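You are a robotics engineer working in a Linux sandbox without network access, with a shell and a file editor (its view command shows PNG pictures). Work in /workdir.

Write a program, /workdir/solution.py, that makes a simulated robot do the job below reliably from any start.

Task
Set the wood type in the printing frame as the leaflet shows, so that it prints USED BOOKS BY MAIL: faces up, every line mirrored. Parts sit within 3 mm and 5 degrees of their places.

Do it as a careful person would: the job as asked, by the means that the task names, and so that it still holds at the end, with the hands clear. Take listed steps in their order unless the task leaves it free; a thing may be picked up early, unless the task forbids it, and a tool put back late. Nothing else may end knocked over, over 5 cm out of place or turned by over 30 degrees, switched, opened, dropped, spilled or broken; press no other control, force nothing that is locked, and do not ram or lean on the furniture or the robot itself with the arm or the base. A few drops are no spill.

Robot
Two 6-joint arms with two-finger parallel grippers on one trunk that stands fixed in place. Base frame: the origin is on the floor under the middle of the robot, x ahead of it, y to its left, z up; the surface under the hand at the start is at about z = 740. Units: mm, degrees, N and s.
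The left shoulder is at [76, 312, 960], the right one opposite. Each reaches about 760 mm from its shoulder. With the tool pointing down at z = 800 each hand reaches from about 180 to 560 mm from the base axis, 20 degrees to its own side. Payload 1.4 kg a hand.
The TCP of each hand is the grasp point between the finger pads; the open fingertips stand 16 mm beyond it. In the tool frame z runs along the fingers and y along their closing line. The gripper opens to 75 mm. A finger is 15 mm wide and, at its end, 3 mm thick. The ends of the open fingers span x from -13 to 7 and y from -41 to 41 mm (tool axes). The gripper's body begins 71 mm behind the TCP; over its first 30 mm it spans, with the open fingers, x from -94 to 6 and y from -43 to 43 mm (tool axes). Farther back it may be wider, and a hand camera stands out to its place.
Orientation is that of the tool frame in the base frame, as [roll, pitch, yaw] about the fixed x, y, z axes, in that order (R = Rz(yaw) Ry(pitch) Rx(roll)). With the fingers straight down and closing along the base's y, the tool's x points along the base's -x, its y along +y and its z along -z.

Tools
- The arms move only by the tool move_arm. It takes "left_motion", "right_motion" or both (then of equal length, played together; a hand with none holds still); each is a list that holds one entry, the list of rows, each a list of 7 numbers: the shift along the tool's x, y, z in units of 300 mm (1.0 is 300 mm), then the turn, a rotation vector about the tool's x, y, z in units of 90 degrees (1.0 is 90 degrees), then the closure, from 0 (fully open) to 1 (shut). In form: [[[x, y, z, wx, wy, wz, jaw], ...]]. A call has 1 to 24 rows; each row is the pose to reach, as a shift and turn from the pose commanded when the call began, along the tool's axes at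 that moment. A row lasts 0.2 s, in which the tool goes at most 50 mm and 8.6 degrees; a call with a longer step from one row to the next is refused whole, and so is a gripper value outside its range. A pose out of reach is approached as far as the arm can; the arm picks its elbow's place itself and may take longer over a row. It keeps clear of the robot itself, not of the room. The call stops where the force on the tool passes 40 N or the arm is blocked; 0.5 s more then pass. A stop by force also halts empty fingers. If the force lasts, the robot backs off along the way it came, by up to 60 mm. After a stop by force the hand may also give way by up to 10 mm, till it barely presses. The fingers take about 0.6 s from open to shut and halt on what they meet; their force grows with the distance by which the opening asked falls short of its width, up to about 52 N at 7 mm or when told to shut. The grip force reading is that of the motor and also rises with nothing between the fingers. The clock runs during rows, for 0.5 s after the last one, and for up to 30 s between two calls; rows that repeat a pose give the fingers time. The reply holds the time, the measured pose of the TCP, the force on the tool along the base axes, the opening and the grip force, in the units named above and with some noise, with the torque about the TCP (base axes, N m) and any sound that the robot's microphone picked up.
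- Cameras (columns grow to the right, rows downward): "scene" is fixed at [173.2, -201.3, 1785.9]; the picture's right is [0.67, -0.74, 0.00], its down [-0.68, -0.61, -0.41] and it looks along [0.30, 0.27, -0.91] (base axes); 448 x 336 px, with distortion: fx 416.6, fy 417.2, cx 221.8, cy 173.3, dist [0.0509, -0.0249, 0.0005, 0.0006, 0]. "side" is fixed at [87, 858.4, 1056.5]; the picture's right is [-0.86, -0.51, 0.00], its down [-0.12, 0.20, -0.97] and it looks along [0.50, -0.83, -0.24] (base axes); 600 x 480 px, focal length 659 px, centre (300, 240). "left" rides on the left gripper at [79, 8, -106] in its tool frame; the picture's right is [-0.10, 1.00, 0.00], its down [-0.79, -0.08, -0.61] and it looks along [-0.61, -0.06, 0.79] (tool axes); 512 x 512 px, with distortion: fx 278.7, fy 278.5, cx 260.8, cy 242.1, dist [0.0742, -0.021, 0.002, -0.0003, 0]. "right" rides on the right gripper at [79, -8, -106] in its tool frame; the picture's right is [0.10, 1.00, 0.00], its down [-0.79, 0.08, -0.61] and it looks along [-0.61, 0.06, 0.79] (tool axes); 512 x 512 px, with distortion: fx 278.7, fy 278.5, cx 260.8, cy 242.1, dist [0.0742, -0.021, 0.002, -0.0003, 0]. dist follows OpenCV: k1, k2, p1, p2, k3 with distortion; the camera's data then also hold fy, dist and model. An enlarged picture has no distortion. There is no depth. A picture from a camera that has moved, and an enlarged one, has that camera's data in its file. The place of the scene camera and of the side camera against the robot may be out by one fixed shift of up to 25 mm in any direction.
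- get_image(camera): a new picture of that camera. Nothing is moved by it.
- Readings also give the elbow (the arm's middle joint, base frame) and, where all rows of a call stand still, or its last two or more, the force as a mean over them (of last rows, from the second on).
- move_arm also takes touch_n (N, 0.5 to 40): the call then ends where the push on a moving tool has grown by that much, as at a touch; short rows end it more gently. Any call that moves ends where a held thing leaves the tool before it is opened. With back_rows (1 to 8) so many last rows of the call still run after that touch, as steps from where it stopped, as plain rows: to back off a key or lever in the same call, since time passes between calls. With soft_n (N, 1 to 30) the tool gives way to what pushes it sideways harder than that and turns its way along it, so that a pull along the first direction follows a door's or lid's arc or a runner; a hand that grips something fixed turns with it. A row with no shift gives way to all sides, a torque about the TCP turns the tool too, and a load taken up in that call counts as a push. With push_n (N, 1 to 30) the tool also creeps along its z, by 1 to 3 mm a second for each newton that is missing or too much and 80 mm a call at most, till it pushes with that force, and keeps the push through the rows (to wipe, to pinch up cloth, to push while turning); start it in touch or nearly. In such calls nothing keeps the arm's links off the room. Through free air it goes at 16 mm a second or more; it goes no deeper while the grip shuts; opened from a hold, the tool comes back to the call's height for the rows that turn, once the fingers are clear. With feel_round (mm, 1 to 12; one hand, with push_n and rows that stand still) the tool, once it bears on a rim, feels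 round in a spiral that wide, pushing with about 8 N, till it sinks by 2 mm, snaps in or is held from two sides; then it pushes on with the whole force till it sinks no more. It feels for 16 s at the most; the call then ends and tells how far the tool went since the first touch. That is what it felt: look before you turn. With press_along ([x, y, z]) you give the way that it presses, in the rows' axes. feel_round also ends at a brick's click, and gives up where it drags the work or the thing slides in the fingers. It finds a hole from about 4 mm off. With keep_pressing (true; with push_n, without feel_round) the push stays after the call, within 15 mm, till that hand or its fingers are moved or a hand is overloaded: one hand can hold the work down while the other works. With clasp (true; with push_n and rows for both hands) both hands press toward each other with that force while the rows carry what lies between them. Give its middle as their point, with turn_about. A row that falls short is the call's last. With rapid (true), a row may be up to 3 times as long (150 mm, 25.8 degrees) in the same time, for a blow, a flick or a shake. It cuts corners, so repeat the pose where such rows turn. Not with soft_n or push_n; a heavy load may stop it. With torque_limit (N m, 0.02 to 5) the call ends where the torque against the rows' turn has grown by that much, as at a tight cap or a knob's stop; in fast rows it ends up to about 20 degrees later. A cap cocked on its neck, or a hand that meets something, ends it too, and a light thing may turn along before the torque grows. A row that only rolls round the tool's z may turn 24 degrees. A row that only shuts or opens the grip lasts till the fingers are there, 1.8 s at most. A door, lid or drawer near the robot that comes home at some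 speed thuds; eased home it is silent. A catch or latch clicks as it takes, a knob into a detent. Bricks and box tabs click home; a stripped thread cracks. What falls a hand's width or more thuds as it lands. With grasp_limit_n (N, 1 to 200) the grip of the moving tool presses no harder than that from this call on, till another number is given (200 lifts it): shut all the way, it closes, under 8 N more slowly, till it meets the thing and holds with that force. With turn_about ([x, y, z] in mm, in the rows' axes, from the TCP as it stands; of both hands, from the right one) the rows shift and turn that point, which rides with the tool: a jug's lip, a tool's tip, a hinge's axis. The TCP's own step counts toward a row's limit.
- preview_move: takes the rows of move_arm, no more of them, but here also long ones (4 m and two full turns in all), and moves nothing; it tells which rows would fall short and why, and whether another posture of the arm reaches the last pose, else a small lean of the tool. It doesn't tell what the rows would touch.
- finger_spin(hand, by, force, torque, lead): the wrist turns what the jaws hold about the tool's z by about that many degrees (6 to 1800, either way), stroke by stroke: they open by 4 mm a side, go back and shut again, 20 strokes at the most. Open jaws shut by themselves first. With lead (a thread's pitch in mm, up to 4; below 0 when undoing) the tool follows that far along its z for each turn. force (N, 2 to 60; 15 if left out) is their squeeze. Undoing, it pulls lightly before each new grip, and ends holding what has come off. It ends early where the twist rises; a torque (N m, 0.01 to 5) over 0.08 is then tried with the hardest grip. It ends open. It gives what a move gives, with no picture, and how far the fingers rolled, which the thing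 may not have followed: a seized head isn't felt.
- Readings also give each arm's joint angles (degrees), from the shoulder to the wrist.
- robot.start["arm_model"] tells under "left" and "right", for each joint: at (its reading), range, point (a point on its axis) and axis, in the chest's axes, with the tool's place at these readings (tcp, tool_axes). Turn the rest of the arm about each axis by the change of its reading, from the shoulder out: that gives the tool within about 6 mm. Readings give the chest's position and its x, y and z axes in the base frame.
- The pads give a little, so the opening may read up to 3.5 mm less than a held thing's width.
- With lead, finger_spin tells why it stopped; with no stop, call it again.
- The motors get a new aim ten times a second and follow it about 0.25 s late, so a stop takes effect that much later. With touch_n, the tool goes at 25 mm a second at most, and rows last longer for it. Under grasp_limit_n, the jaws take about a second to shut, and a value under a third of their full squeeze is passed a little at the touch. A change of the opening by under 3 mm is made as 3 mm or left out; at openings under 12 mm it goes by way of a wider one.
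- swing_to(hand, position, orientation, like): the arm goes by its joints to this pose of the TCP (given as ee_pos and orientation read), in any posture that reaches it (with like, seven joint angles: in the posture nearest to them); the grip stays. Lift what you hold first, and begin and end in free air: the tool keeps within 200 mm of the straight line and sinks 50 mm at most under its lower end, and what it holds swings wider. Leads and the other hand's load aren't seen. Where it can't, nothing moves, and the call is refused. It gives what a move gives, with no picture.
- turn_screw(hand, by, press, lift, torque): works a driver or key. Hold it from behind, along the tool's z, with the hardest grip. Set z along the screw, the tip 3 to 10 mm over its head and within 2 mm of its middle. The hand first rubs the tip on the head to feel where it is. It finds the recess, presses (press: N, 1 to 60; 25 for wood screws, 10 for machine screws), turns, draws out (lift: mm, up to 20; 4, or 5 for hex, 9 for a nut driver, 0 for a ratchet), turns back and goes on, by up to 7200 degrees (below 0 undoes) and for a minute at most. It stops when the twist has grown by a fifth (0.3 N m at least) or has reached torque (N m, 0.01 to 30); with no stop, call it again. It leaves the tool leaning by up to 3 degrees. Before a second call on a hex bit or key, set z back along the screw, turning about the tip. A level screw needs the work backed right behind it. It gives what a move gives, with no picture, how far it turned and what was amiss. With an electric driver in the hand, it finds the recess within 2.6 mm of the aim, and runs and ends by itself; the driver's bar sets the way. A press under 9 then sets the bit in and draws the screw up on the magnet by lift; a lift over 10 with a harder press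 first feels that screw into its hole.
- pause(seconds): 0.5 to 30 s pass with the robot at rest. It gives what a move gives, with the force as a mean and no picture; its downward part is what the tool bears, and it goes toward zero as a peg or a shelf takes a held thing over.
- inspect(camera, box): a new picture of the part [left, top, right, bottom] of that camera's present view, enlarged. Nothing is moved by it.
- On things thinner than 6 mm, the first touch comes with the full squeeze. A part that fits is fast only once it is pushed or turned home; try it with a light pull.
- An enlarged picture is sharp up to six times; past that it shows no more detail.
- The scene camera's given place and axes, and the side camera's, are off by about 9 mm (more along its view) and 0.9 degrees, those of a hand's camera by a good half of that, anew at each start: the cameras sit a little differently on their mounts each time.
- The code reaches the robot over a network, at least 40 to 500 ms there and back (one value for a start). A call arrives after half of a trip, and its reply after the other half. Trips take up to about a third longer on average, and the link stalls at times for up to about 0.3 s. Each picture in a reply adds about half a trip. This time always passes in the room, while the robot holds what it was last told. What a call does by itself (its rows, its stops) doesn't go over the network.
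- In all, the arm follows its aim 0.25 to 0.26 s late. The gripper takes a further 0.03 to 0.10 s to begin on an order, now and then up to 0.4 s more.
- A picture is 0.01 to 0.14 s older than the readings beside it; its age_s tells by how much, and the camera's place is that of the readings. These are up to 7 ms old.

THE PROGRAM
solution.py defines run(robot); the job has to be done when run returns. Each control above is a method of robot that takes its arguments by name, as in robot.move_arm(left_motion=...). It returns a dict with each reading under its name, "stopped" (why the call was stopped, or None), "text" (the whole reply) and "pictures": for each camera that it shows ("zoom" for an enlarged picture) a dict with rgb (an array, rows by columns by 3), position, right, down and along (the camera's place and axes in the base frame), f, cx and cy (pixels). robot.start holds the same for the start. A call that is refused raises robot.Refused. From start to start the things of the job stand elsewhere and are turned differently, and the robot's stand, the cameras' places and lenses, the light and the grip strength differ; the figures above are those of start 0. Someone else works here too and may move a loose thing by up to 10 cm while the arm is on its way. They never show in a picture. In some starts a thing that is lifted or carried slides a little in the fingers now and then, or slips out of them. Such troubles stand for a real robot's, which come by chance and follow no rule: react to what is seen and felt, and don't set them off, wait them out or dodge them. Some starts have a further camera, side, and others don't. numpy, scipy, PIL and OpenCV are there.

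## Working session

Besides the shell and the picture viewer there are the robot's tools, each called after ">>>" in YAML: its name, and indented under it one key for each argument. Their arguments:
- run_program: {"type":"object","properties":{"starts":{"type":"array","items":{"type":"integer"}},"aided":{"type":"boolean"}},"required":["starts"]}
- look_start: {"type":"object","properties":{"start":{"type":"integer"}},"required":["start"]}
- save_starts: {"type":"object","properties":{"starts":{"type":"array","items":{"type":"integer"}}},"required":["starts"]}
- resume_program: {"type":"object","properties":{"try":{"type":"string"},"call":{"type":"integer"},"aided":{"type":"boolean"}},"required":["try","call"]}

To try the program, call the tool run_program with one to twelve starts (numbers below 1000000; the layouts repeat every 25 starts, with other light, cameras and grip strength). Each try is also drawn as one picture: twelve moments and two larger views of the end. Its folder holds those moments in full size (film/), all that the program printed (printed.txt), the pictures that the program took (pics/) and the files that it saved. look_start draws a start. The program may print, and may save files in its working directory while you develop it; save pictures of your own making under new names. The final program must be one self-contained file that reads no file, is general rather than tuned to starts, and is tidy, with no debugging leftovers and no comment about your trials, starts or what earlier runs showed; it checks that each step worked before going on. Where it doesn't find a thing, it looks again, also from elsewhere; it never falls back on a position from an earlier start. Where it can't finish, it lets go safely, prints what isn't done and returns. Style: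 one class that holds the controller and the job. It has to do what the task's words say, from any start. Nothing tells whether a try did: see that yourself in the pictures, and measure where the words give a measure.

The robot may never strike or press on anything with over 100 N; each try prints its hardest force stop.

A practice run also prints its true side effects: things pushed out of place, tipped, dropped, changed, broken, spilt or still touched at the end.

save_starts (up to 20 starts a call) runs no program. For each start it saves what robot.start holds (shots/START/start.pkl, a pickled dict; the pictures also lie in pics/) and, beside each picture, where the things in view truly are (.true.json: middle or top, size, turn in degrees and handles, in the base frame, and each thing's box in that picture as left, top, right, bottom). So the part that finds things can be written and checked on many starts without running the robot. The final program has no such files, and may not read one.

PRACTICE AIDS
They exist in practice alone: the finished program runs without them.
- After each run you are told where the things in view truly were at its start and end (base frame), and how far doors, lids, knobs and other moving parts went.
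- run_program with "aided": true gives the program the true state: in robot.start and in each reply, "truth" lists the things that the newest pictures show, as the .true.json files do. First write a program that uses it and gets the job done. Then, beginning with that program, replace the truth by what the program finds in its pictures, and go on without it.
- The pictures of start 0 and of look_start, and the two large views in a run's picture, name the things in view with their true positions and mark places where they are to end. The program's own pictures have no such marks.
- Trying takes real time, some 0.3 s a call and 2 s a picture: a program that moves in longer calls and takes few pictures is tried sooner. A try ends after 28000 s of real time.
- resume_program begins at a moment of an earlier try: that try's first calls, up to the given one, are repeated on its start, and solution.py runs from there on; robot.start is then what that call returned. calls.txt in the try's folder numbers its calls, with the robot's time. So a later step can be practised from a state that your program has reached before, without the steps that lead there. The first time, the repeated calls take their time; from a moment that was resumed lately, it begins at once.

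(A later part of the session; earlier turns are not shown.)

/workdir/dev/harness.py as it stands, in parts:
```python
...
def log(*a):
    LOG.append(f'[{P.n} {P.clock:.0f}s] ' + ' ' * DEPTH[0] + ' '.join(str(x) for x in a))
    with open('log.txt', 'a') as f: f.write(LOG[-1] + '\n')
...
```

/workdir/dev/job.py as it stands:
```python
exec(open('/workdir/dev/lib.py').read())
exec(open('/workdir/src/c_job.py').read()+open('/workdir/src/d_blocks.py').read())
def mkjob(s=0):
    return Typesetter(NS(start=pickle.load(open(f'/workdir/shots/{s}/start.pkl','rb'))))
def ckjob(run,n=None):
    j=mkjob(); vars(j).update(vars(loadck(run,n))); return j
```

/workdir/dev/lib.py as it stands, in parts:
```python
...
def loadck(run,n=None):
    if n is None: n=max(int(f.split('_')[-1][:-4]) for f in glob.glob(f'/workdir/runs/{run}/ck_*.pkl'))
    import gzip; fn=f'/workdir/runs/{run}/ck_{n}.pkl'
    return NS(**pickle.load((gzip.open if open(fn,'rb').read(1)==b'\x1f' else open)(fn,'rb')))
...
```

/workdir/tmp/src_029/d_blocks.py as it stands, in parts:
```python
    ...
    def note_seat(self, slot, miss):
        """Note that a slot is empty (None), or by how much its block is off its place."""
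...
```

```bash
cd /workdir && cat > dev/seatset.py <<'EOF'
# collect the hand cameras' seat checks of earlier runs, with the slots' states replayed from the log
exec(open('/workdir/dev/job.py').read())
import re, os
items=[]
for run in sys.argv[1:]:
    L=open(f'/workdir/runs/{run}/log.txt').read().split('\n')
    cks=sorted(int(f.split('_')[-1][:-4]) for f in glob.glob(f'/workdir/runs/{run}/ck_*.pkl'))
    job=mkjob(); cam=None; cur=None
    for l in L:
        m=re.match(r'\[(\d+) \d+s\]\s+(\S+) (.*)',l)
        if not m: continue
        n,kind,rest=int(m[1]),m[2],m[3]
        if kind=='CK':
            ck=loadck(run,n); 
            for s,t in zip(job.slots,ck.slots): s.seat=None if t.seat is None else t.seat.copy()
        if kind=='look': cam=rest.split()[0]; vn=n
        if kind=='seat':
            m=re.match(r'slot\((.*),(-?\d+),(-?\d+)\) (\w+) \[(.*)\] (\S+) face (\S+)',rest)
            if not m: continue
            k=min(range(18),key=lambda k:abs(job.slots[k].x-int(m[2]))+abs(job.slots[k].y-int(m[3])))
            miss=np.array(m[5].split(),float)
            if cam!='scene' and os.path.exists(f'/workdir/runs/{run}/v/{vn}.pkl'):
                items.append(dict(run=run,n=vn,k=k,ok=m[4]=='ok',miss=miss,score=float(m[6]),face=float(m[7]),seats=[None if s.seat is None else s.seat.copy() for s in job.slots]))
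                job.note_seat(job.slots[k],miss if m[4]=='ok' else None)
pickle.dump(items,open('/workdir/tmp/seatset.pkl','wb')); print(len(items))
for it in items:
    if not it['ok'] or it['miss'][2]>1.8 or it['score']<.75: print(it['run'],it['n'],job.slots[it['k']].shape.name,it['ok'],it['miss'],it['score'],it['face'])
EOF
python3 dev/seatset.py 029_start{29,30,31,32,33,34,35,36} 028_start{3,9,10,11} 027_start{8,9,10,11}
```

```text
1549
029_start29 521 L True [ 4.1 -0.3  2.4  0.1 -0.5  0.1] 0.96 0.77
029_start29 688 blank False [ 1.8 -0.   3.9  0.1  0.2  0.5] 0.71 0.27
029_start29 693 blank False [ 2.1 -0.1  3.7  0.2  0.2  0.4] 0.69 0.44
029_start29 720 L False [1.9 0.1 1.  0.9 0.  0.2] 0.5 0.88
029_start29 725 L False [ 1.3  0.2  3.5 -0.7 -0.   0.1] 0.48 0.88
029_start29 725 I False [ 1.1 -0.   0.1  0.1  0.1 -0.1] 0.08 0.88
029_start29 728 I False [1.4 0.  0.3 0.6 0.2 0.5] 0.49 0.88
029_start29 733 I True [ 2.6 -0.2  2.4  1.   0.2  0.4] 1.0 0.8
029_start29 733 A False [ 1.2 -0.1  0.1  0.3  0.   0.6] 0.34 0.8
029_start29 735 blank False [ 1.8 -0.   4.   0.1  0.2  0.8] 0.66 0.76
029_start29 737 blank False [ 1.6 -0.1  3.9  0.3  0.2  0.4] 0.71 0.27
029_start29 742 blank False [ 1.6 -0.1  3.9  0.5  0.2  0. ] 0.71 0.45
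029_start29 742 Y False [ 0.5  0.1 -0.2 -0.3 -0.  -0. ] 0.0 0.45
029_start29 742 B False [ 0.5  0.1 -0.2 -0.3  0.   0. ] 0.0 0.45
029_start29 761 blank False [ 1.5 -0.   3.9  0.1  0.1  0.3] 0.71 0.29
029_start29 766 blank False [ 1.7 -0.   3.6  0.   0.1  0.1] 0.63 0.43
029_start29 766 Y False [ 0.5 -0.   0.   0.1  0.   0. ] 0.0 0.43
029_start29 766 B False [ 0.5  0.  -0.  -0.  -0.  -0. ] 0.0 0.43
029_start29 812 blank False [ 1.8 -0.   3.9  0.2  0.2  0.5] 0.71 0.28
029_start29 817 blank False [ 1.5 -0.1  3.9  0.3  0.1 -0.1] 0.67 0.47
029_start29 844 blank False [ 1.8 -0.1  3.8  0.2  0.2  0.4] 0.71 0.27
029_start29 849 blank False [ 1.5 -0.1  3.9  0.4  0.2 -0.1] 0.7 0.49
029_start29 849 Y False [ 0.5 -0.   0.1  0.1 -0.  -0. ] 0.0 0.49
029_start29 849 B False [ 0.5  0.  -0.1 -0.1 -0.   0. ] 0.0 0.49
029_start29 871 blank True [ 6.5 -0.1  0.8  0.6 -0.2  0.6] 0.73 0.99
029_start29 935 blank True [ 0.9 -0.3  3.1  0.9  0.1  0.1] 0.9 0.99
029_start29 935 B False [ 2.3  0.  -0.1 -0.1  0.3 -0.1] 0.36 0.8
029_start29 937 B False [ 1.3  0.2  0.1 -0.5  0.2  0.3] 0.25 0.8
029_start29 942 B False [ 1.2 -0.2  1.6 -0.2  0.2  0.3] 0.35 0.8
029_start29 1023 large O True [2.4 0.  2.  0.3 0.5 0. ] 1.0 0.86
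029_start29 1045 large O False [ 0.3  0.1  0.9  0.4 -0.   0.1] 0.27 0.81
029_start32 529 L True [ 2.7 -0.8  3.1  1.  -0.1 -0.3] 0.93 0.87
029_start32 793 I False [ 0.  -0.  -0.5 -0.4 -0.2 -0.7] 0.53 0.91
029_start32 806 Y True [ 0.1  0.4  4.  -0.1  0.  -0.2] 0.89 0.91
029_start32 828 B True [ 2.3  0.   2.2 -0.2  0.9  0.4] 0.9 0.86
029_start32 845 blank True [-0.3 -0.   2.8  0.1 -0.1 -0.3] 0.92 1.0
029_start32 857 blank True [ 0.4 -0.   3.5  0.1 -0.  -0.2] 0.8 0.99
029_start32 869 blank True [ 0.8  0.1  3.2  0.   0.  -0.1] 0.81 0.99
029_start32 940 blank False [ 0.5  0.  -0.  -0.  -0.  -0. ] 0.01 0.99
029_start32 945 blank False [ 0.9 -0.   0.1 -0.   0.1  0. ] 0.0 0.99
029_start32 953 M False [ 4.3  0.  -0.1 -0.1  0.  -0.5] 0.12 0.84
029_start32 958 M False [ 0.5 -0.   0.   0.1  0.   0. ] 0.0 0.84
029_start32 958 blank False [ 0.5  0.  -0.  -0.   0.   0. ] 0.0 0.84
029_start32 960 blank False [ 0.4 -0.  -0.   0.  -0.  -0. ] 0.0 0.84
029_start32 965 blank False [ 0.6  0.   0.  -0.   0.  -0. ] 0.0 0.84
029_start32 965 Y False [ 0.5  0.   0.  -0.  -0.   0. ] 0.0 0.84
029_start32 967 Y False [-0.1  0.1  0.  -0.6 -0.1 -0.4] 0.13 0.84
029_start32 972 Y False [ 1.2  0.1  3.9 -0.2  0.1  0.2] 0.12 0.84
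029_start32 981 M False [ 4.1  0.  -0.  -0.1  0.  -0.4] 0.11 0.67
029_start32 986 M False [ 0.5 -0.   0.   0.   0.   0. ] 0.0 0.67
029_start32 1011 M False [ 4.   0.  -0.  -0.1 -0.  -0.4] 0.12 0.84
029_start32 1016 M False [ 0.5 -0.   0.   0.   0.   0. ] 0.0 0.84
029_start32 1016 blank False [ 0.5  0.  -0.  -0.  -0.  -0. ] 0.0 0.84
029_start32 1018 blank False [ 0.8 -0.   0.   0.   0.   0. ] 0.0 0.84
029_start32 1023 blank False [ 0.5  0.  -0.  -0.  -0.  -0. ] 0.0 0.84
029_start32 1023 Y False [ 0.5  0.  -0.  -0.  -0.   0. ] 0.0 0.84
029_start32 1025 Y False [ 0.3  0.1  0.1 -0.6  0.  -0.1] 0.13 0.84
029_start32 1030 Y False [ 1.2  0.   3.8 -0.1  0.3  0.3] 0.12 0.84
029_start32 1053 M False [ 4.1  0.  -0.  -0.1  0.  -0.4] 0.12 0.66
029_start32 1058 M False [ 0.5 -0.   0.   0.   0.   0. ] 0.0 0.66
029_start32 1069 M False [ 4.2  0.  -0.1 -0.1  0.  -0.4] 0.12 0.84
029_start32 1074 M False [ 0.5 -0.   0.   0.1 -0.  -0. ] 0.0 0.84
029_start32 1074 blank False [ 0.5  0.  -0.  -0.  -0.  -0. ] 0.0 0.84
029_start32 1076 blank False [ 0.6 -0.   0.   0.   0.  -0. ] 0.0 0.84
029_start32 1081 blank False [ 0.6  0.   0.  -0.   0.   0. ] 0.0 0.84
029_start32 1081 Y False [ 0.5  0.  -0.  -0.   0.  -0. ] 0.0 0.84
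029_start32 1083 Y False [ 0.   0.1  0.1 -0.5  0.  -0.4] 0.12 0.84
029_start32 1088 Y False [ 1.3  0.   3.9 -0.2  0.3  0.3] 0.12 0.84
029_start32 1168 Y False [ 0.8  0.1 -0.3 -0.6  0.1 -0.6] 0.27 0.97
029_start32 1173 Y False [ 0.5  0.3  3.6 -0.2  0.3 -1. ] 0.21 0.97
029_start32 1182 Y False [ 0.5  0.1 -0.1 -0.2 -0.  -0.1] 0.06 1.0
029_start32 1184 Y False [-0.   0.2 -0.  -0.9  0.1  0.2] 0.28 1.0
029_start32 1189 Y False [ 0.2  0.3  3.8 -0.3  0.1 -0.6] 0.22 1.0
029_start32 1198 Y False [ 0.   0.1  0.  -0.5  0.  -0.6] 0.28 0.66
029_start32 1203 Y False [ 0.2  0.3  4.  -0.3  0.1 -0.5] 0.22 0.66
029_start32 1212 Y False [ 0.5  0.1 -0.1 -0.2 -0.  -0.1] 0.06 1.0
029_start32 1214 Y False [ 0.9  0.1 -0.2 -0.4  0.2 -0.4] 0.23 1.0
029_start32 1219 Y False [ 0.3  0.4  4.  -0.7  0.  -0.3] 0.23 1.0
029_start32 1228 Y False [-0.2  0.  -0.1 -0.4 -0.  -0.4] 0.25 0.66
029_start32 1233 Y False [ 0.5  0.3  0.2 -0.2  0.1 -0.8] 0.19 0.66
029_start32 1242 Y False [ 0.5  0.  -0.1 -0.2 -0.  -0.1] 0.06 1.0
029_start32 1244 Y False [-0.1  0.3  0.  -1.1  0.1  0.2] 0.27 1.0
029_start32 1249 Y False [ 1.3  0.1  0.6 -0.5  0.  -1.1] 0.21 1.0
029_start32 1258 Y False [ 0.8  0.1 -0.1 -0.4  0.2 -0.5] 0.25 0.67
029_start32 1263 Y False [ 0.7  0.4  3.5  0.1  0.1 -0.4] 0.25 0.67
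029_start32 1272 Y False [ 0.5  0.  -0.1 -0.2 -0.  -0.1] 0.06 1.0
029_start32 1274 Y False [ 0.1  0.3  0.1 -0.9 -0.  -0. ] 0.26 1.0
029_start32 1279 Y False [ 0.4  0.4  0.1 -0.2  0.1 -0.8] 0.21 1.0
029_start32 1288 Y False [ 0.   0.2  0.1 -0.9 -0.1  0.2] 0.25 0.66
029_start32 1293 Y False [-0.2  0.3  0.3  0.  -0.1 -0.7] 0.24 0.66
029_start32 1302 Y False [ 0.4  0.1 -0.1 -0.2 -0.  -0.1] 0.06 1.0
029_start32 1304 Y False [-0.1  0.3  0.1 -0.9  0.1  0. ] 0.25 1.0
029_start32 1309 Y False [ 0.1  0.4  3.7 -0.  -0.  -0.6] 0.27 1.0
029_start32 1318 Y False [-0.6  0.1 -0.  -0.6 -0.  -0.5] 0.25 0.66
029_start32 1323 Y False [ 0.3  0.4  3.6 -0.5 -0.  -0.5] 0.23 0.66
029_start32 1332 Y False [ 0.4  0.1 -0.1 -0.2 -0.  -0.1] 0.06 1.0
029_start32 1334 Y False [-0.1  0.3 -0.1 -1.2  0.1  0.2] 0.28 1.0
029_start32 1339 Y False [ 0.5  0.3  0.3 -0.1  0.1 -0.9] 0.21 1.0
029_start33 712 B True [ 3.2  0.  -0.1 -0.8  1.1 -0.2] 0.67 0.69
029_start33 718 B False [-0.1  0.2  3.6 -0.7 -0.2  0.4] 0.52 0.86
029_start33 763 star False [ 0.2  0.4  2.1 -0.7  0.  -0. ] 0.5 0.96
029_start33 767 star False [ 0.4  0.   0.4 -0.5 -0.1  0. ] 0.45 0.96
029_start33 774 star False [ 0.4  0.1  0.4 -0.8 -0.1  0.1] 0.45 0.96
029_start33 778 star False [-0.1  0.1  0.3 -0.7 -0.1 -0.1] 0.39 0.96
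029_start33 824 blank False [0.5 0.  0.  0.  0.  0. ] 0.0 0.72
029_start33 838 large B False [ 0.9 -0.2 -0.2 -0.1  0.1  0.3] 0.39 0.94
029_start33 842 large B False [ 0.5 -0.1 -0.5  0.1  0.3  0.2] 0.35 0.94
029_start33 849 large B False [ 0.6 -0.2 -0.4  0.   0.1  0.1] 0.33 0.94
029_start35 254 E False [ 0.5  0.2 -0.5 -0.3  0.   0.3] 0.88 0.46
029_start35 954 blank True [-0.1 -0.3  3.3  0.9 -0.1  0. ] 1.0 1.0
029_start35 1044 large O False [-0.5 -0.1  1.7 -0.1 -0.3 -0.1] 0.46 0.84
029_start35 1049 large O False [ 2.2 -0.3 -0.5  0.1  0.3  0.5] 0.44 0.84
029_start35 1100 large O True [ 0.8  0.8  4.8 -4.   0.9 -0.5] 0.73 0.92
029_start35 1107 large O True [ 0.9  0.7  4.9 -4.2  0.7 -0.5] 0.74 0.92
029_start36 646 blank False [ 0.2  0.1 -0.2 -0.2 -0.  -0. ] 0.56 0.86
029_start36 655 blank False [ 0.4  0.1  4.  -0.3 -0.   0.8] 0.65 0.42
029_start36 660 blank False [ 0.7 -0.   0.   0.1  0.   0. ] 0.0 0.42
029_start36 713 blank False [-0.3  0.1  0.3 -0.1 -0.1  0.8] 0.65 0.4
029_start36 718 blank False [ 0.5  0.  -0.  -0.1 -0.  -0. ] 0.0 0.4
029_start36 718 Y False [ 0.5  0.  -0.  -0.  -0.  -0. ] 0.0 0.4
029_start36 718 B False [ 0.5  0.  -0.  -0.   0.   0. ] 0.0 0.4
029_start36 877 star True [ 2.4  0.6  2.2 -1.4 -1.   0.3] 0.89 0.88
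028_start9 1183 blank False [-0.7 -0.   4.1  0.  -0.1  0.2] 0.11 0.85
028_start9 1186 blank False [ 0.1  0.  -0.  -0.1 -0.1  0.4] 0.0 0.85
028_start9 1225 blank False [-0.6 -0.   4.   0.1 -0.1  0.3] 0.05 0.72
028_start9 1228 blank False [ 0.3 -0.   0.   0.  -0.   0.4] 0.0 0.72
028_start9 1228 Y False [ 0.7 -0.1 -0.1  0.3  0.   0.1] 0.08 0.72
028_start9 1228 B False [-0.  -0.1 -0.1  0.2 -0.1 -0. ] 0.07 0.72
028_start9 1246 blank False [-0.7  0.   3.9 -0.1 -0.2  0.3] 0.11 0.72
028_start9 1249 blank False [ 0.2  0.  -0.  -0.  -0.1  0.4] 0.0 0.72
028_start10 1164 star False [ 1.2 -0.   0.1  0.1  0.1 -0.1] 0.01 0.77
028_start10 1168 star False [ 0.5 -0.  -0.   0.1  0.  -0.5] 0.0 0.77
028_start10 1168 large O False [-0.2  0.1  0.1 -0.3 -0.1  0.4] 0.24 0.87
028_start10 1168 large B False [ 0.1  0.   0.1 -0.2 -0.1  0. ] 0.05 0.87
028_start10 1168 L False [ 0.6  0.   0.  -0.   0.   0. ] 0.0 0.87
028_start10 1168 I False [ 0.5  0.   0.  -0.1 -0.   0. ] 0.01 0.87
028_start10 1168 A False [ 0.5 -0.  -0.   0.   0.  -0. ] 0.0 0.87
028_start10 1168 M False [ 0.5  0.3  4.2 -1.2 -0.   0.2] 0.06 0.87
028_start10 1168 blank False [ 0.5  0.  -0.   0.   0.   0. ] 0.0 0.87
028_start10 1168 Y False [ 0.5 -0.  -0.   0.  -0.   0. ] 0.0 0.87
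028_start10 1168 B False [ 0.5  0.   0.  -0.  -0.   0. ] 0.0 0.87
028_start10 1176 star False [ 1.1 -0.   0.1  0.1  0.1 -0.3] 0.01 0.87
028_start10 1180 star False [-0.5  0.  -0.1 -0.  -0.1 -0. ] 0.02 0.87
028_start10 1240 star False [ 1.1  0.   0.1 -0.   0.1 -0.3] 0.0 0.77
028_start10 1244 star False [ 0.5  0.   0.   0.1 -0.  -0.5] 0.0 0.77
028_start10 1244 large O False [-0.   0.1  0.1 -0.3 -0.1  0.4] 0.15 0.87
028_start10 1244 large B False [ 0.5  0.   0.  -0.  -0.   0. ] 0.02 0.87
028_start10 1244 L False [ 0.4  0.   0.  -0.  -0.   0. ] 0.0 0.87
028_start10 1244 I False [ 0.5  0.   0.  -0.   0.   0. ] 0.01 0.87
028_start10 1244 A False [ 0.5  0.  -0.  -0.   0.   0. ] 0.0 0.87
028_start10 1244 M False [ 0.5  0.   0.  -0.1 -0.   0.1] 0.0 0.87
028_start10 1244 blank False [ 0.5  0.  -0.  -0.   0.  -0. ] 0.0 0.87
028_start10 1244 Y False [ 0.5 -0.  -0.   0.   0.  -0. ] 0.0 0.87
028_start10 1244 B False [ 0.5  0.   0.  -0.  -0.   0. ] 0.0 0.87
028_start10 1263 star False [ 1.   0.   0.1 -0.   0.1 -0.2] 0.0 0.87
028_start10 1267 star False [ 0.5  0.   0.   0.1 -0.  -0.4] 0.0 0.87
028_start10 1414 star False [ 0.7 -0.  -0.1  0.1  0.  -0.4] 0.01 0.77
028_start10 1418 star False [ 0.5 -0.  -0.   0.1  0.  -0.4] 0.0 0.77
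028_start10 1418 large O False [-0.   0.1  0.1 -0.3 -0.1  0.4] 0.15 0.87
028_start10 1418 large B False [ 0.5  0.   0.  -0.  -0.  -0. ] 0.02 0.87
028_start10 1418 L False [ 0.5 -0.  -0.   0.1 -0.  -0. ] 0.01 0.87
028_start10 1418 I False [ 0.4 -0.  -0.   0.  -0.   0. ] 0.01 0.87
028_start10 1418 A False [ 0.5 -0.  -0.   0.  -0.   0. ] 0.0 0.87
028_start10 1418 M False [ 0.5  0.   0.  -0.  -0.   0.1] 0.0 0.87
028_start10 1418 blank False [ 0.5  0.  -0.  -0.   0.  -0. ] 0.0 0.87
028_start10 1418 Y False [ 0.5  0.   0.  -0.  -0.   0. ] 0.01 0.87
028_start10 1418 B False [ 0.5 -0.  -0.   0.   0.  -0. ] 0.01 0.87
028_start10 1981 blank True [ 1.4  0.2 -0.1 -0.6  0.3 -1. ] 0.7 1.0
028_start11 166 star True [ 5.1  0.2  2.3 -0.1  0.7 -0.1] 0.75 0.87
028_start11 176 star True [ 4.5 -0.1  0.8 -0.4  1.3  0. ] 0.69 0.87
027_start8 444 S False [ 1.  -0.1  0.1  0.   0.  -0.7] 0.66 0.83
027_start8 446 S False [ 0.9  0.   0.3 -0.  -0.1 -0.3] 0.51 0.83
027_start8 449 S True [ 1.  -0.1  0.5  0.2  0.4 -0.3] 0.63 0.67
027_start8 449 L False [ 0.5  0.  -0.1 -0.2  0.   0. ] 0.0 0.82
027_start8 449 I False [ 0.5 -0.   0.   0.   0.   0. ] 0.0 0.82
027_start8 449 A False [ 0.8  0.  -0.  -0.   0.1  0. ] 0.0 0.82
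027_start8 449 M False [ 0.4 -0.   0.1  0.1 -0.   0. ] 0.0 0.82
027_start8 449 blank False [ 0.3  0.  -0.  -0.  -0.   0. ] 0.0 0.82
027_start8 449 Y False [ 0.9 -0.   0.   0.1  0.1 -0. ] 0.0 0.82
027_start8 449 B False [ 0.5  0.  -0.  -0.  -0.  -0. ] 0.0 0.82
027_start8 647 S False [ 0.1 -0.1  0.3  0.2 -0.1 -0.2] 0.19 0.68
027_start8 649 S False [ 0.8 -0.1  0.3 -0.1 -0.   0.4] 0.24 0.68
027_start8 652 S False [ 0.5 -0.1  0.5  0.1  0.  -0.2] 0.12 0.68
027_start8 652 Y False [ 1.2  0.  -0.2 -0.2  0.   0.1] 0.07 0.98
027_start8 652 B False [ 0.5 -0.   0.   0.1  0.   0. ] 0.0 0.98
027_start8 694 Y False [ 1.2  0.1 -0.2 -0.3  0.1  0.1] 0.04 0.99
027_start8 694 B False [ 0.5 -0.   0.   0.   0.   0. ] 0.0 0.99
027_start8 808 I True [-0.2  0.1  1.9 -0.1  0.1  0.3] 0.91 0.85
027_start9 567 D False [ 0.2 -0.1  0.1  0.2  0.3 -0. ] 0.58 0.88
027_start9 570 D True [ 0.2 -0.1  0.3 -0.2 -0.   0.4] 0.63 0.6
027_start9 570 E False [ 1.5  0.1  4.2 -0.4  0.2 -0.2] 0.15 0.6
027_start9 572 E False [ 0.5 -0.   0.   0.  -0.   0.1] 0.04 0.6
027_start9 575 E False [ 0.9  0.1  0.  -0.2  0.  -0. ] 0.03 0.6
027_start9 575 S False [ 0.1 -0.  -0.   0.7  0.4 -0.3] 0.72 0.6
027_start9 577 large S False [ 0.4  0.   0.1 -0.2 -0.   0. ] 0.01 0.88
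027_start9 577 large K False [ 0.3 -0.  -0.1  0.2 -0.  -0.1] 0.09 0.88
027_start9 577 large O False [ 0.6  0.1  0.1 -0.2  0.   0.1] 0.05 0.88
027_start9 577 large O False [ 0.5  0.1  0.1 -0.3 -0.  -0. ] 0.05 0.88
027_start9 577 large B False [ 0.2  0.  -0.  -0.1 -0.1  0.1] 0.07 0.88
027_start9 577 L False [ 0.5  0.   0.  -0.  -0.   0. ] 0.0 0.88
027_start9 577 I False [ 0.5  0.   0.  -0.   0.   0. ] 0.0 0.88
027_start9 577 A False [ 7.7  0.2  4.1 -0.8  0.   0. ] 0.06 0.88
027_start9 577 M False [ 0.5  0.3  0.2 -1.2  0.  -0.1] 0.1 0.88
027_start9 577 blank False [ 0.5 -0.  -0.   0.  -0.  -0. ] 0.0 0.88
027_start9 577 Y False [ 0.6  0.1  0.  -0.2  0.  -0. ] 0.04 0.88
027_start9 577 B False [ 0.6  0.   0.  -0.2  0.   0. ] 0.01 0.88
027_start9 708 large S False [ 0.5  0.   0.  -0.1 -0.   0. ] 0.01 0.88
027_start9 708 large K False [ 0.4 -0.  -0.   0.1 -0.  -0.1] 0.09 0.88
027_start9 708 large O False [ 0.4  0.1  0.1 -0.3 -0.   0. ] 0.05 0.88
027_start9 708 large O False [ 0.6  0.1  0.1 -0.3  0.  -0. ] 0.05 0.88
027_start9 708 large B False [ 0.2  0.  -0.  -0.1 -0.1  0. ] 0.07 0.88
027_start9 708 L False [ 0.5  0.   0.  -0.  -0.   0. ] 0.0 0.88
027_start9 708 I False [ 0.5 -0.   0.   0.   0.  -0. ] 0.0 0.88
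027_start9 708 A False [ 0.5  0.   0.  -0.1 -0.  -0. ] 0.01 0.88
027_start9 708 M False [ 0.5  0.2  0.2 -1.   0.  -0. ] 0.1 0.88
027_start9 708 blank False [ 0.6 -0.   0.  -0.   0.   0. ] 0.0 0.88
027_start9 708 Y False [ 0.5  0.1  0.  -0.2 -0.  -0. ] 0.03 0.88
027_start9 708 B False [ 0.6  0.1  0.  -0.2  0.   0. ] 0.0 0.88
027_start9 820 D True [ 0.5 -0.2 -0.1 -0.1 -0.5  0.5] 0.64 0.8
027_start9 820 E False [ 0.1 -0.  -0.1  0.1 -0.  -0.1] 0.26 0.8
027_start9 822 E False [ 0.4 -0.1 -0.2 -0.1 -0.1  0. ] 0.38 0.8
027_start9 825 E False [ 0.5 -0.1 -0.2 -0.2 -0.3  0.1] 0.43 0.8
027_start9 825 S False [ 0.2 -0.1 -0.1  0.5  0.  -0.3] 0.68 0.8
027_start9 827 large S False [ 0.4  0.   0.  -0.1 -0.   0. ] 0.01 0.88
< truncated lines 226-556 >
... ] 0.0 0.8
027_start11 1824 I False [ 0.5  0.  -0.  -0.  -0.  -0. ] 0.0 0.8
027_start11 1824 A False [ 0.5  0.  -0.  -0.1  0.  -0. ] 0.01 0.8
027_start11 1824 M False [ 0.5  0.  -0.  -0.1  0.  -0. ] 0.01 0.8
027_start11 1824 blank False [ 0.4  0.  -0.  -0.  -0.  -0. ] 0.01 0.8
027_start11 1824 Y False [ 0.5  0.  -0.  -0.  -0.  -0. ] 0.0 0.8
027_start11 1824 B False [ 0.5  0.   0.  -0.   0.  -0. ] 0.0 0.8
027_start11 1843 L False [ 0.5  0.  -0.  -0.   0.   0. ] 0.0 0.79
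027_start11 1843 I False [ 0.5  0.  -0.  -0.   0.   0. ] 0.0 0.79
027_start11 1843 A False [ 0.4  0.  -0.  -0.1 -0.  -0. ] 0.01 0.79
027_start11 1843 M False [ 0.5  0.  -0.  -0.1  0.   0. ] 0.01 0.79
027_start11 1843 blank False [ 0.4  0.  -0.  -0.  -0.   0. ] 0.01 0.79
027_start11 1843 Y False [ 0.4  0.  -0.  -0.  -0.  -0. ] 0.0 0.79
027_start11 1843 B False [ 0.5  0.   0.  -0.   0.   0. ] 0.0 0.79
027_start11 1863 L False [ 0.5  0.  -0.  -0.   0.   0. ] 0.0 0.79
027_start11 1863 I False [ 0.5  0.  -0.  -0.   0.   0. ] 0.0 0.79
027_start11 1863 A False [ 0.7  0.  -0.  -0.1  0.   0. ] 0.01 0.79
027_start11 1863 M False [ 0.6  0.  -0.  -0.1  0.  -0. ] 0.0 0.79
027_start11 1863 blank False [ 0.4  0.  -0.  -0.  -0.   0. ] 0.01 0.79
027_start11 1863 Y False [ 0.5  0.  -0.  -0.   0.   0. ] 0.0 0.79
027_start11 1863 B False [ 0.5  0.  -0.  -0.  -0.   0. ] 0.0 0.79
027_start11 1882 L False [ 0.5  0.  -0.  -0.   0.   0. ] 0.0 0.79
027_start11 1882 I False [ 0.5  0.  -0.  -0.   0.   0. ] 0.0 0.79
027_start11 1882 A False [ 0.6  0.  -0.  -0.1  0.   0. ] 0.01 0.79
027_start11 1882 M False [ 0.5  0.  -0.  -0.1  0.   0. ] 0.01 0.79
027_start11 1882 blank False [ 0.5  0.  -0.  -0.   0.   0. ] 0.01 0.79
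027_start11 1882 Y False [ 0.6  0.   0.  -0.   0.  -0. ] 0.0 0.79
027_start11 1882 B False [ 0.6  0.   0.  -0.   0.   0. ] 0.0 0.79
027_start11 1905 L False [ 0.5  0.  -0.  -0.   0.   0. ] 0.0 0.79
027_start11 1905 I False [ 0.5  0.  -0.  -0.  -0.  -0. ] 0.0 0.79
027_start11 1905 A False [ 0.5  0.  -0.  -0.1 -0.   0. ] 0.01 0.79
027_start11 1905 M False [ 0.6  0.  -0.  -0.1  0.   0. ] 0.01 0.79
027_start11 1905 blank False [ 0.6  0.  -0.  -0.   0.  -0. ] 0.01 0.79
027_start11 1905 Y False [ 0.5  0.  -0.  -0.  -0.  -0. ] 0.0 0.79
027_start11 1905 B False [ 0.5  0.  -0.  -0.  -0.   0. ] 0.0 0.79
027_start11 1933 L False [ 0.5  0.  -0.  -0.  -0.  -0. ] 0.0 0.79
027_start11 1933 I False [ 0.5  0.  -0.  -0.   0.   0. ] 0.0 0.79
027_start11 1933 A False [ 0.4  0.  -0.  -0.1 -0.   0. ] 0.01 0.79
027_start11 1933 M False [ 0.5  0.  -0.  -0.1 -0.   0. ] 0.01 0.79
027_start11 1933 blank False [ 0.5  0.  -0.  -0.  -0.   0. ] 0.01 0.79
027_start11 1933 Y False [ 0.4  0.  -0.  -0.  -0.  -0. ] 0.0 0.79
027_start11 1933 B False [ 0.5  0.   0.  -0.   0.  -0. ] 0.0 0.79
027_start11 1970 L False [ 0.5  0.  -0.  -0.  -0.  -0. ] 0.0 0.79
027_start11 1970 I False [ 0.5  0.  -0.  -0.   0.   0. ] 0.0 0.79
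027_start11 1970 A False [ 0.6  0.  -0.  -0.1  0.   0. ] 0.01 0.79
027_start11 1970 M False [ 0.5  0.  -0.  -0.1 -0.  -0. ] 0.01 0.79
027_start11 1970 blank False [ 0.5  0.  -0.  -0.   0.   0. ] 0.01 0.79
027_start11 1970 Y False [ 0.5  0.  -0.  -0.  -0.  -0. ] 0.0 0.79
027_start11 1970 B False [ 0.5  0.  -0.  -0.  -0.   0. ] 0.0 0.79
027_start11 1996 L False [ 0.5  0.  -0.  -0.   0.   0. ] 0.0 0.79
027_start11 1996 I False [ 0.5  0.  -0.  -0.   0.   0. ] 0.0 0.79
027_start11 1996 A False [ 0.5  0.  -0.  -0.1 -0.   0. ] 0.01 0.79
027_start11 1996 M False [ 0.6  0.  -0.  -0.1  0.   0. ] 0.01 0.79
027_start11 1996 blank False [ 0.5  0.  -0.  -0.  -0.  -0. ] 0.01 0.79
027_start11 1996 Y False [ 0.6  0.  -0.  -0.   0.  -0. ] 0.0 0.79
027_start11 1996 B False [ 0.5  0.  -0.  -0.   0.  -0. ] 0.0 0.79
027_start11 2035 L False [ 0.5  0.  -0.  -0.   0.   0. ] 0.0 0.79
027_start11 2035 I False [ 0.5  0.  -0.  -0.  -0.  -0. ] 0.0 0.79
027_start11 2035 A False [ 0.5  0.  -0.  -0.1  0.   0. ] 0.01 0.79
027_start11 2035 M False [ 0.5  0.  -0.  -0.1 -0.  -0. ] 0.01 0.79
027_start11 2035 blank False [ 0.5  0.  -0.  -0.   0.  -0. ] 0.01 0.79
027_start11 2035 Y False [ 0.4  0.  -0.  -0.  -0.  -0. ] 0.0 0.79
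027_start11 2035 B False [ 0.6  0.   0.  -0.   0.  -0. ] 0.0 0.79
027_start11 2056 L False [ 0.5  0.  -0.  -0.   0.   0. ] 0.0 0.79
027_start11 2056 I False [ 0.5  0.  -0.  -0.  -0.  -0. ] 0.0 0.79
027_start11 2056 A False [ 0.4  0.  -0.  -0.1 -0.  -0. ] 0.01 0.79
027_start11 2056 M False [ 0.5  0.  -0.  -0.1  0.  -0. ] 0.01 0.79
027_start11 2056 blank False [ 0.6  0.  -0.  -0.   0.   0. ] 0.01 0.79
027_start11 2056 Y False [ 0.5  0.  -0.  -0.  -0.  -0. ] 0.0 0.79
027_start11 2056 B False [ 0.4  0.  -0.  -0.  -0.   0. ] 0.0 0.79
027_start11 2087 L False [ 0.5  0.  -0.  -0.   0.   0. ] 0.0 0.79
027_start11 2087 I False [ 0.5  0.  -0.  -0.   0.   0. ] 0.0 0.79
027_start11 2087 A False [ 0.4  0.  -0.  -0.1 -0.  -0. ] 0.01 0.79
027_start11 2087 M False [ 0.6  0.  -0.  -0.1  0.  -0. ] 0.01 0.79
027_start11 2087 blank False [ 0.6  0.  -0.  -0.   0.   0. ] 0.01 0.79
027_start11 2087 Y False [ 0.7  0.   0.  -0.   0.  -0. ] 0.0 0.79
027_start11 2087 B False [ 0.4  0.  -0.  -0.  -0.   0. ] 0.0 0.79
027_start11 2117 L False [ 0.5  0.  -0.  -0.   0.   0. ] 0.0 0.79
027_start11 2117 I False [ 0.5  0.  -0.  -0.   0.   0. ] 0.0 0.79
027_start11 2117 A False [ 0.4  0.  -0.  -0.1 -0.  -0. ] 0.01 0.79
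027_start11 2117 M False [ 0.5  0.  -0.  -0.1 -0.  -0. ] 0.01 0.79
027_start11 2117 blank False [ 0.6  0.  -0.  -0.   0.   0. ] 0.01 0.79
027_start11 2117 Y False [ 0.6  0.   0.  -0.   0.   0. ] 0.0 0.79
027_start11 2117 B False [ 0.6  0.   0.  -0.   0.   0. ] 0.0 0.79
027_start11 2157 L False [ 0.5  0.  -0.  -0.   0.   0. ] 0.0 0.79
027_start11 2157 I False [ 0.5  0.  -0.  -0.   0.   0. ] 0.0 0.79
027_start11 2157 A False [ 0.4  0.  -0.  -0.1 -0.  -0. ] 0.01 0.79
027_start11 2157 M False [ 0.6  0.  -0.  -0.1  0.  -0. ] 0.01 0.79
027_start11 2157 blank False [ 0.4  0.  -0.  -0.  -0.   0. ] 0.01 0.79
027_start11 2157 Y False [ 0.5  0.  -0.  -0.   0.   0. ] 0.0 0.79
027_start11 2157 B False [ 0.4  0.  -0.  -0.  -0.  -0. ] 0.0 0.79
027_start11 2184 L False [ 0.5  0.  -0.  -0.   0.   0. ] 0.0 0.79
027_start11 2184 I False [ 0.5  0.  -0.  -0.   0.   0. ] 0.0 0.79
027_start11 2184 A False [ 0.4  0.  -0.  -0.1 -0.   0. ] 0.01 0.79
027_start11 2184 M False [ 0.6  0.  -0.  -0.1  0.  -0. ] 0.01 0.79
027_start11 2184 blank False [ 0.6  0.  -0.  -0.   0.   0. ] 0.01 0.79
027_start11 2184 Y False [ 0.5  0.  -0.  -0.   0.  -0. ] 0.0 0.79
027_start11 2184 B False [ 0.5  0.  -0.  -0.   0.   0. ] 0.0 0.79
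027_start11 2221 L False [ 0.5  0.  -0.  -0.   0.   0. ] 0.0 0.79
027_start11 2221 I False [ 0.5  0.  -0.  -0.   0.   0. ] 0.0 0.79
027_start11 2221 A False [ 0.4  0.  -0.  -0.1 -0.   0. ] 0.01 0.79
027_start11 2221 M False [ 0.5  0.  -0.  -0.1  0.  -0. ] 0.01 0.79
027_start11 2221 blank False [ 0.6  0.   0.  -0.   0.   0. ] 0.01 0.79
027_start11 2221 Y False [ 0.5  0.  -0.  -0.  -0.  -0. ] 0.0 0.79
027_start11 2221 B False [ 0.3  0.  -0.  -0.  -0.  -0. ] 0.0 0.79
027_start11 2251 L False [ 0.5  0.  -0.  -0.  -0.  -0. ] 0.0 0.79
027_start11 2251 I False [ 0.5  0.  -0.  -0.   0.   0. ] 0.0 0.79
027_start11 2251 A False [ 0.6  0.  -0.  -0.1  0.   0. ] 0.01 0.79
027_start11 2251 M False [ 0.5  0.  -0.  -0.1 -0.   0. ] 0.01 0.79
027_start11 2251 blank False [ 0.5  0.  -0.  -0.  -0.  -0. ] 0.01 0.79
027_start11 2251 Y False [ 0.6  0.  -0.  -0.   0.   0. ] 0.0 0.79
027_start11 2251 B False [ 0.6  0.   0.  -0.   0.   0. ] 0.0 0.79
027_start11 2282 L False [ 0.5  0.  -0.  -0.   0.   0. ] 0.0 0.79
027_start11 2282 I False [ 0.5  0.  -0.  -0.  -0.  -0. ] 0.0 0.79
027_start11 2282 A False [ 0.3  0.  -0.  -0.1 -0.   0. ] 0.01 0.79
027_start11 2282 M False [ 0.5  0.  -0.  -0.1  0.  -0. ] 0.01 0.79
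027_start11 2282 blank False [ 0.5  0.  -0.  -0.   0.  -0. ] 0.01 0.79
027_start11 2282 Y False [ 0.6  0.   0.  -0.   0.   0. ] 0.0 0.79
027_start11 2282 B False [ 0.5  0.  -0.  -0.  -0.  -0. ] 0.0 0.79
027_start11 2301 L False [ 0.5  0.  -0.  -0.  -0.  -0. ] 0.0 0.79
027_start11 2301 I False [ 0.5  0.  -0.  -0.   0.   0. ] 0.0 0.79
027_start11 2301 A False [ 0.3  0.  -0.  -0.1 -0.  -0. ] 0.01 0.79
027_start11 2301 M False [ 0.5  0.  -0.  -0.1  0.   0. ] 0.01 0.79
027_start11 2301 blank False [ 0.5  0.  -0.  -0.  -0.  -0. ] 0.01 0.79
027_start11 2301 Y False [ 0.4  0.  -0.  -0.  -0.  -0. ] 0.0 0.79
027_start11 2301 B False [ 0.5  0.  -0.  -0.   0.  -0. ] 0.0 0.79
027_start11 2342 L False [ 0.5  0.  -0.  -0.   0.   0. ] 0.0 0.79
027_start11 2342 I False [ 0.5  0.  -0.  -0.   0.   0. ] 0.0 0.79
027_start11 2342 A False [ 0.4  0.  -0.  -0.1 -0.   0. ] 0.01 0.79
027_start11 2342 M False [ 0.5  0.  -0.  -0.1  0.   0. ] 0.01 0.79
027_start11 2342 blank False [ 0.7  0.   0.  -0.   0.   0. ] 0.01 0.79
027_start11 2342 Y False [ 0.6  0.   0.  -0.   0.  -0. ] 0.0 0.79
027_start11 2342 B False [ 0.5  0.  -0.  -0.   0.   0. ] 0.0 0.79
027_start11 2369 L False [ 0.5  0.  -0.  -0.  -0.  -0. ] 0.0 0.79
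027_start11 2369 I False [ 0.5  0.  -0.  -0.  -0.   0. ] 0.0 0.79
027_start11 2369 A False [ 0.4  0.  -0.  -0.1 -0.   0. ] 0.01 0.79
027_start11 2369 M False [ 0.6  0.  -0.  -0.1  0.   0. ] 0.01 0.79
027_start11 2369 blank False [ 0.5  0.  -0.  -0.  -0.  -0. ] 0.01 0.79
027_start11 2369 Y False [ 0.5  0.  -0.  -0.   0.  -0. ] 0.0 0.79
027_start11 2369 B False [ 0.6  0.   0.  -0.   0.   0. ] 0.0 0.79
027_start11 2401 L False [ 0.5  0.  -0.  -0.   0.   0. ] 0.0 0.79
027_start11 2401 I False [ 0.5  0.  -0.  -0.   0.   0. ] 0.0 0.79
027_start11 2401 A False [ 0.4  0.  -0.  -0.1 -0.  -0. ] 0.01 0.79
027_start11 2401 M False [ 0.5  0.  -0.  -0.1 -0.   0. ] 0.01 0.79
027_start11 2401 blank False [ 0.6  0.   0.  -0.   0.   0. ] 0.01 0.79
027_start11 2401 Y False [ 0.6  0.   0.  -0.   0.   0. ] 0.0 0.79
027_start11 2401 B False [ 0.6  0.   0.  -0.   0.   0. ] 0.0 0.79
027_start11 2422 L False [ 0.5  0.  -0.  -0.   0.   0. ] 0.0 0.79
027_start11 2422 I False [ 0.5  0.  -0.  -0.   0.   0. ] 0.0 0.79
027_start11 2422 A False [ 0.6  0.  -0.  -0.1  0.   0. ] 0.01 0.79
027_start11 2422 M False [ 0.6  0.  -0.  -0.1  0.  -0. ] 0.01 0.79
027_start11 2422 blank False [ 0.6  0.   0.  -0.   0.   0. ] 0.01 0.79
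027_start11 2422 Y False [ 0.4  0.  -0.  -0.  -0.  -0. ] 0.0 0.79
027_start11 2422 B False [ 0.5  0.   0.  -0.   0.   0. ] 0.0 0.79
027_start11 2442 L False [ 0.5  0.  -0.  -0.  -0.  -0. ] 0.0 0.79
027_start11 2442 I False [ 0.5  0.  -0.  -0.   0.   0. ] 0.0 0.79
027_start11 2442 A False [ 0.5  0.  -0.  -0.1  0.   0. ] 0.01 0.79
027_start11 2442 M False [ 0.6  0.  -0.  -0.1  0.   0. ] 0.0 0.79
027_start11 2442 blank False [ 0.6  0.  -0.  -0.   0.  -0. ] 0.01 0.79
027_start11 2442 Y False [ 0.4  0.  -0.  -0.  -0.  -0. ] 0.0 0.79
027_start11 2442 B False [ 0.5  0.  -0.  -0.   0.  -0. ] 0.0 0.79
027_start11 2462 L False [ 0.5  0.  -0.  -0.  -0.   0. ] 0.0 0.79
027_start11 2462 I False [ 0.5  0.  -0.  -0.   0.   0. ] 0.0 0.79
027_start11 2462 A False [ 0.4  0.  -0.  -0.1 -0.   0. ] 0.01 0.79
027_start11 2462 M False [ 0.5  0.  -0.  -0.1  0.  -0. ] 0.01 0.79
027_start11 2462 blank False [ 0.5  0.  -0.  -0.   0.   0. ] 0.01 0.79
027_start11 2462 Y False [ 0.4  0.  -0.  -0.  -0.  -0. ] 0.0 0.79
027_start11 2462 B False [ 0.3  0.  -0.  -0.  -0.   0. ] 0.0 0.79
027_start11 2490 L False [ 0.5  0.  -0.  -0.   0.   0. ] 0.0 0.79
027_start11 2490 I False [ 0.5  0.  -0.  -0.  -0.  -0. ] 0.0 0.79
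027_start11 2490 A False [ 0.6  0.  -0.  -0.1  0.  -0. ] 0.01 0.79
027_start11 2490 M False [ 0.5  0.  -0.  -0.1  0.   0. ] 0.01 0.79
027_start11 2490 blank False [ 0.5  0.  -0.  -0.   0.  -0. ] 0.01 0.79
027_start11 2490 Y False [ 0.5  0.  -0.  -0.   0.   0. ] 0.0 0.79
027_start11 2490 B False [ 0.5  0.  -0.  -0.   0.   0. ] 0.0 0.79
027_start11 2510 L False [ 0.5  0.  -0.  -0.  -0.  -0. ] 0.0 0.79
027_start11 2510 I False [ 0.5  0.  -0.  -0.  -0.  -0. ] 0.0 0.79
027_start11 2510 A False [ 0.4  0.  -0.  -0.1 -0.   0. ] 0.01 0.79
027_start11 2510 M False [ 0.5  0.  -0.  -0.1  0.   0. ] 0.01 0.79
027_start11 2510 blank False [ 0.5  0.  -0.  -0.  -0.  -0. ] 0.01 0.79
027_start11 2510 Y False [ 0.6  0.  -0.  -0.   0.  -0. ] 0.0 0.79
027_start11 2510 B False [ 0.4  0.  -0.  -0.  -0.   0. ] 0.0 0.79
027_start11 2530 L False [ 0.5  0.  -0.  -0.  -0.  -0. ] 0.0 0.79
027_start11 2530 I False [ 0.5  0.  -0.  -0.  -0.  -0. ] 0.0 0.79
027_start11 2530 A False [ 0.6  0.  -0.  -0.1  0.   0. ] 0.01 0.79
027_start11 2530 M False [ 0.5  0.  -0.  -0.1  0.   0. ] 0.01 0.79
027_start11 2530 blank False [ 0.6  0.  -0.  -0.   0.  -0. ] 0.01 0.79
027_start11 2530 Y False [ 0.5  0.  -0.  -0.  -0.   0. ] 0.0 0.79
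027_start11 2530 B False [ 0.4  0.  -0.  -0.  -0.   0. ] 0.0 0.79
027_start11 2550 L False [ 0.5  0.  -0.  -0.  -0.   0. ] 0.0 0.79
027_start11 2550 I False [ 0.5  0.  -0.  -0.   0.   0. ] 0.0 0.79
027_start11 2550 A False [ 0.4  0.  -0.  -0.1 -0.   0. ] 0.01 0.79
027_start11 2550 M False [ 0.5  0.  -0.  -0.1  0.  -0. ] 0.01 0.79
027_start11 2550 blank False [ 0.5  0.  -0.  -0.   0.  -0. ] 0.01 0.79
027_start11 2550 Y False [ 0.5  0.  -0.  -0.  -0.  -0. ] 0.0 0.79
027_start11 2550 B False [ 0.6  0.   0.  -0.   0.   0. ] 0.0 0.79
027_start11 2583 L False [ 0.5  0.  -0.  -0.   0.   0. ] 0.0 0.79
027_start11 2583 I False [ 0.5  0.  -0.  -0.  -0.  -0. ] 0.0 0.79
027_start11 2583 A False [ 0.4  0.  -0.  -0.1 -0.   0. ] 0.01 0.79
027_start11 2583 M False [ 0.6  0.  -0.  -0.1  0.   0. ] 0.01 0.79
027_start11 2583 blank False [ 0.5  0.  -0.  -0.  -0.  -0. ] 0.01 0.79
027_start11 2583 Y False [ 0.5  0.  -0.  -0.   0.  -0. ] 0.0 0.79
027_start11 2583 B False [ 0.5  0.  -0.  -0.   0.   0. ] 0.0 0.79
027_start11 2644 L False [ 0.5  0.  -0.  -0.   0.   0. ] 0.0 0.79
027_start11 2644 I False [ 0.5  0.  -0.  -0.   0.   0. ] 0.0 0.79
027_start11 2644 A False [ 0.4  0.  -0.  -0.1 -0.   0. ] 0.01 0.79
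027_start11 2644 M False [ 0.5  0.  -0.  -0.1  0.   0. ] 0.01 0.79
027_start11 2644 blank False [ 0.4  0.  -0.  -0.  -0.   0. ] 0.01 0.79
027_start11 2644 Y False [ 0.5  0.  -0.  -0.   0.  -0. ] 0.0 0.79
027_start11 2644 B False [ 0.4  0.  -0.  -0.  -0.   0. ] 0.0 0.79
027_start11 2677 L False [ 0.5  0.  -0.  -0.   0.  -0. ] 0.0 0.79
027_start11 2677 I False [ 0.5  0.  -0.  -0.  -0.  -0. ] 0.0 0.79
027_start11 2677 A False [ 0.6  0.  -0.  -0.1  0.   0. ] 0.01 0.79
027_start11 2677 M False [ 0.6  0.  -0.  -0.1  0.  -0. ] 0.01 0.79
027_start11 2677 blank False [ 0.5  0.  -0.  -0.  -0.  -0. ] 0.01 0.79
027_start11 2677 Y False [ 0.5  0.  -0.  -0.  -0.  -0. ] 0.0 0.79
027_start11 2677 B False [ 0.4  0.  -0.  -0.  -0.   0. ] 0.0 0.79
027_start11 2732 L False [ 0.5  0.  -0.  -0.   0.   0. ] 0.0 0.79
027_start11 2732 I False [ 0.5  0.  -0.  -0.   0.   0. ] 0.0 0.79
027_start11 2732 A False [ 0.3  0.  -0.  -0.1 -0.   0. ] 0.01 0.79
027_start11 2732 M False [ 0.6  0.  -0.  -0.1  0.  -0. ] 0.01 0.79
027_start11 2732 blank False [ 0.6  0.  -0.  -0.   0.   0. ] 0.01 0.79
027_start11 2732 Y False [ 0.5  0.  -0.  -0.   0.  -0. ] 0.0 0.79
027_start11 2732 B False [ 0.5  0.  -0.  -0.   0.  -0. ] 0.0 0.79
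```

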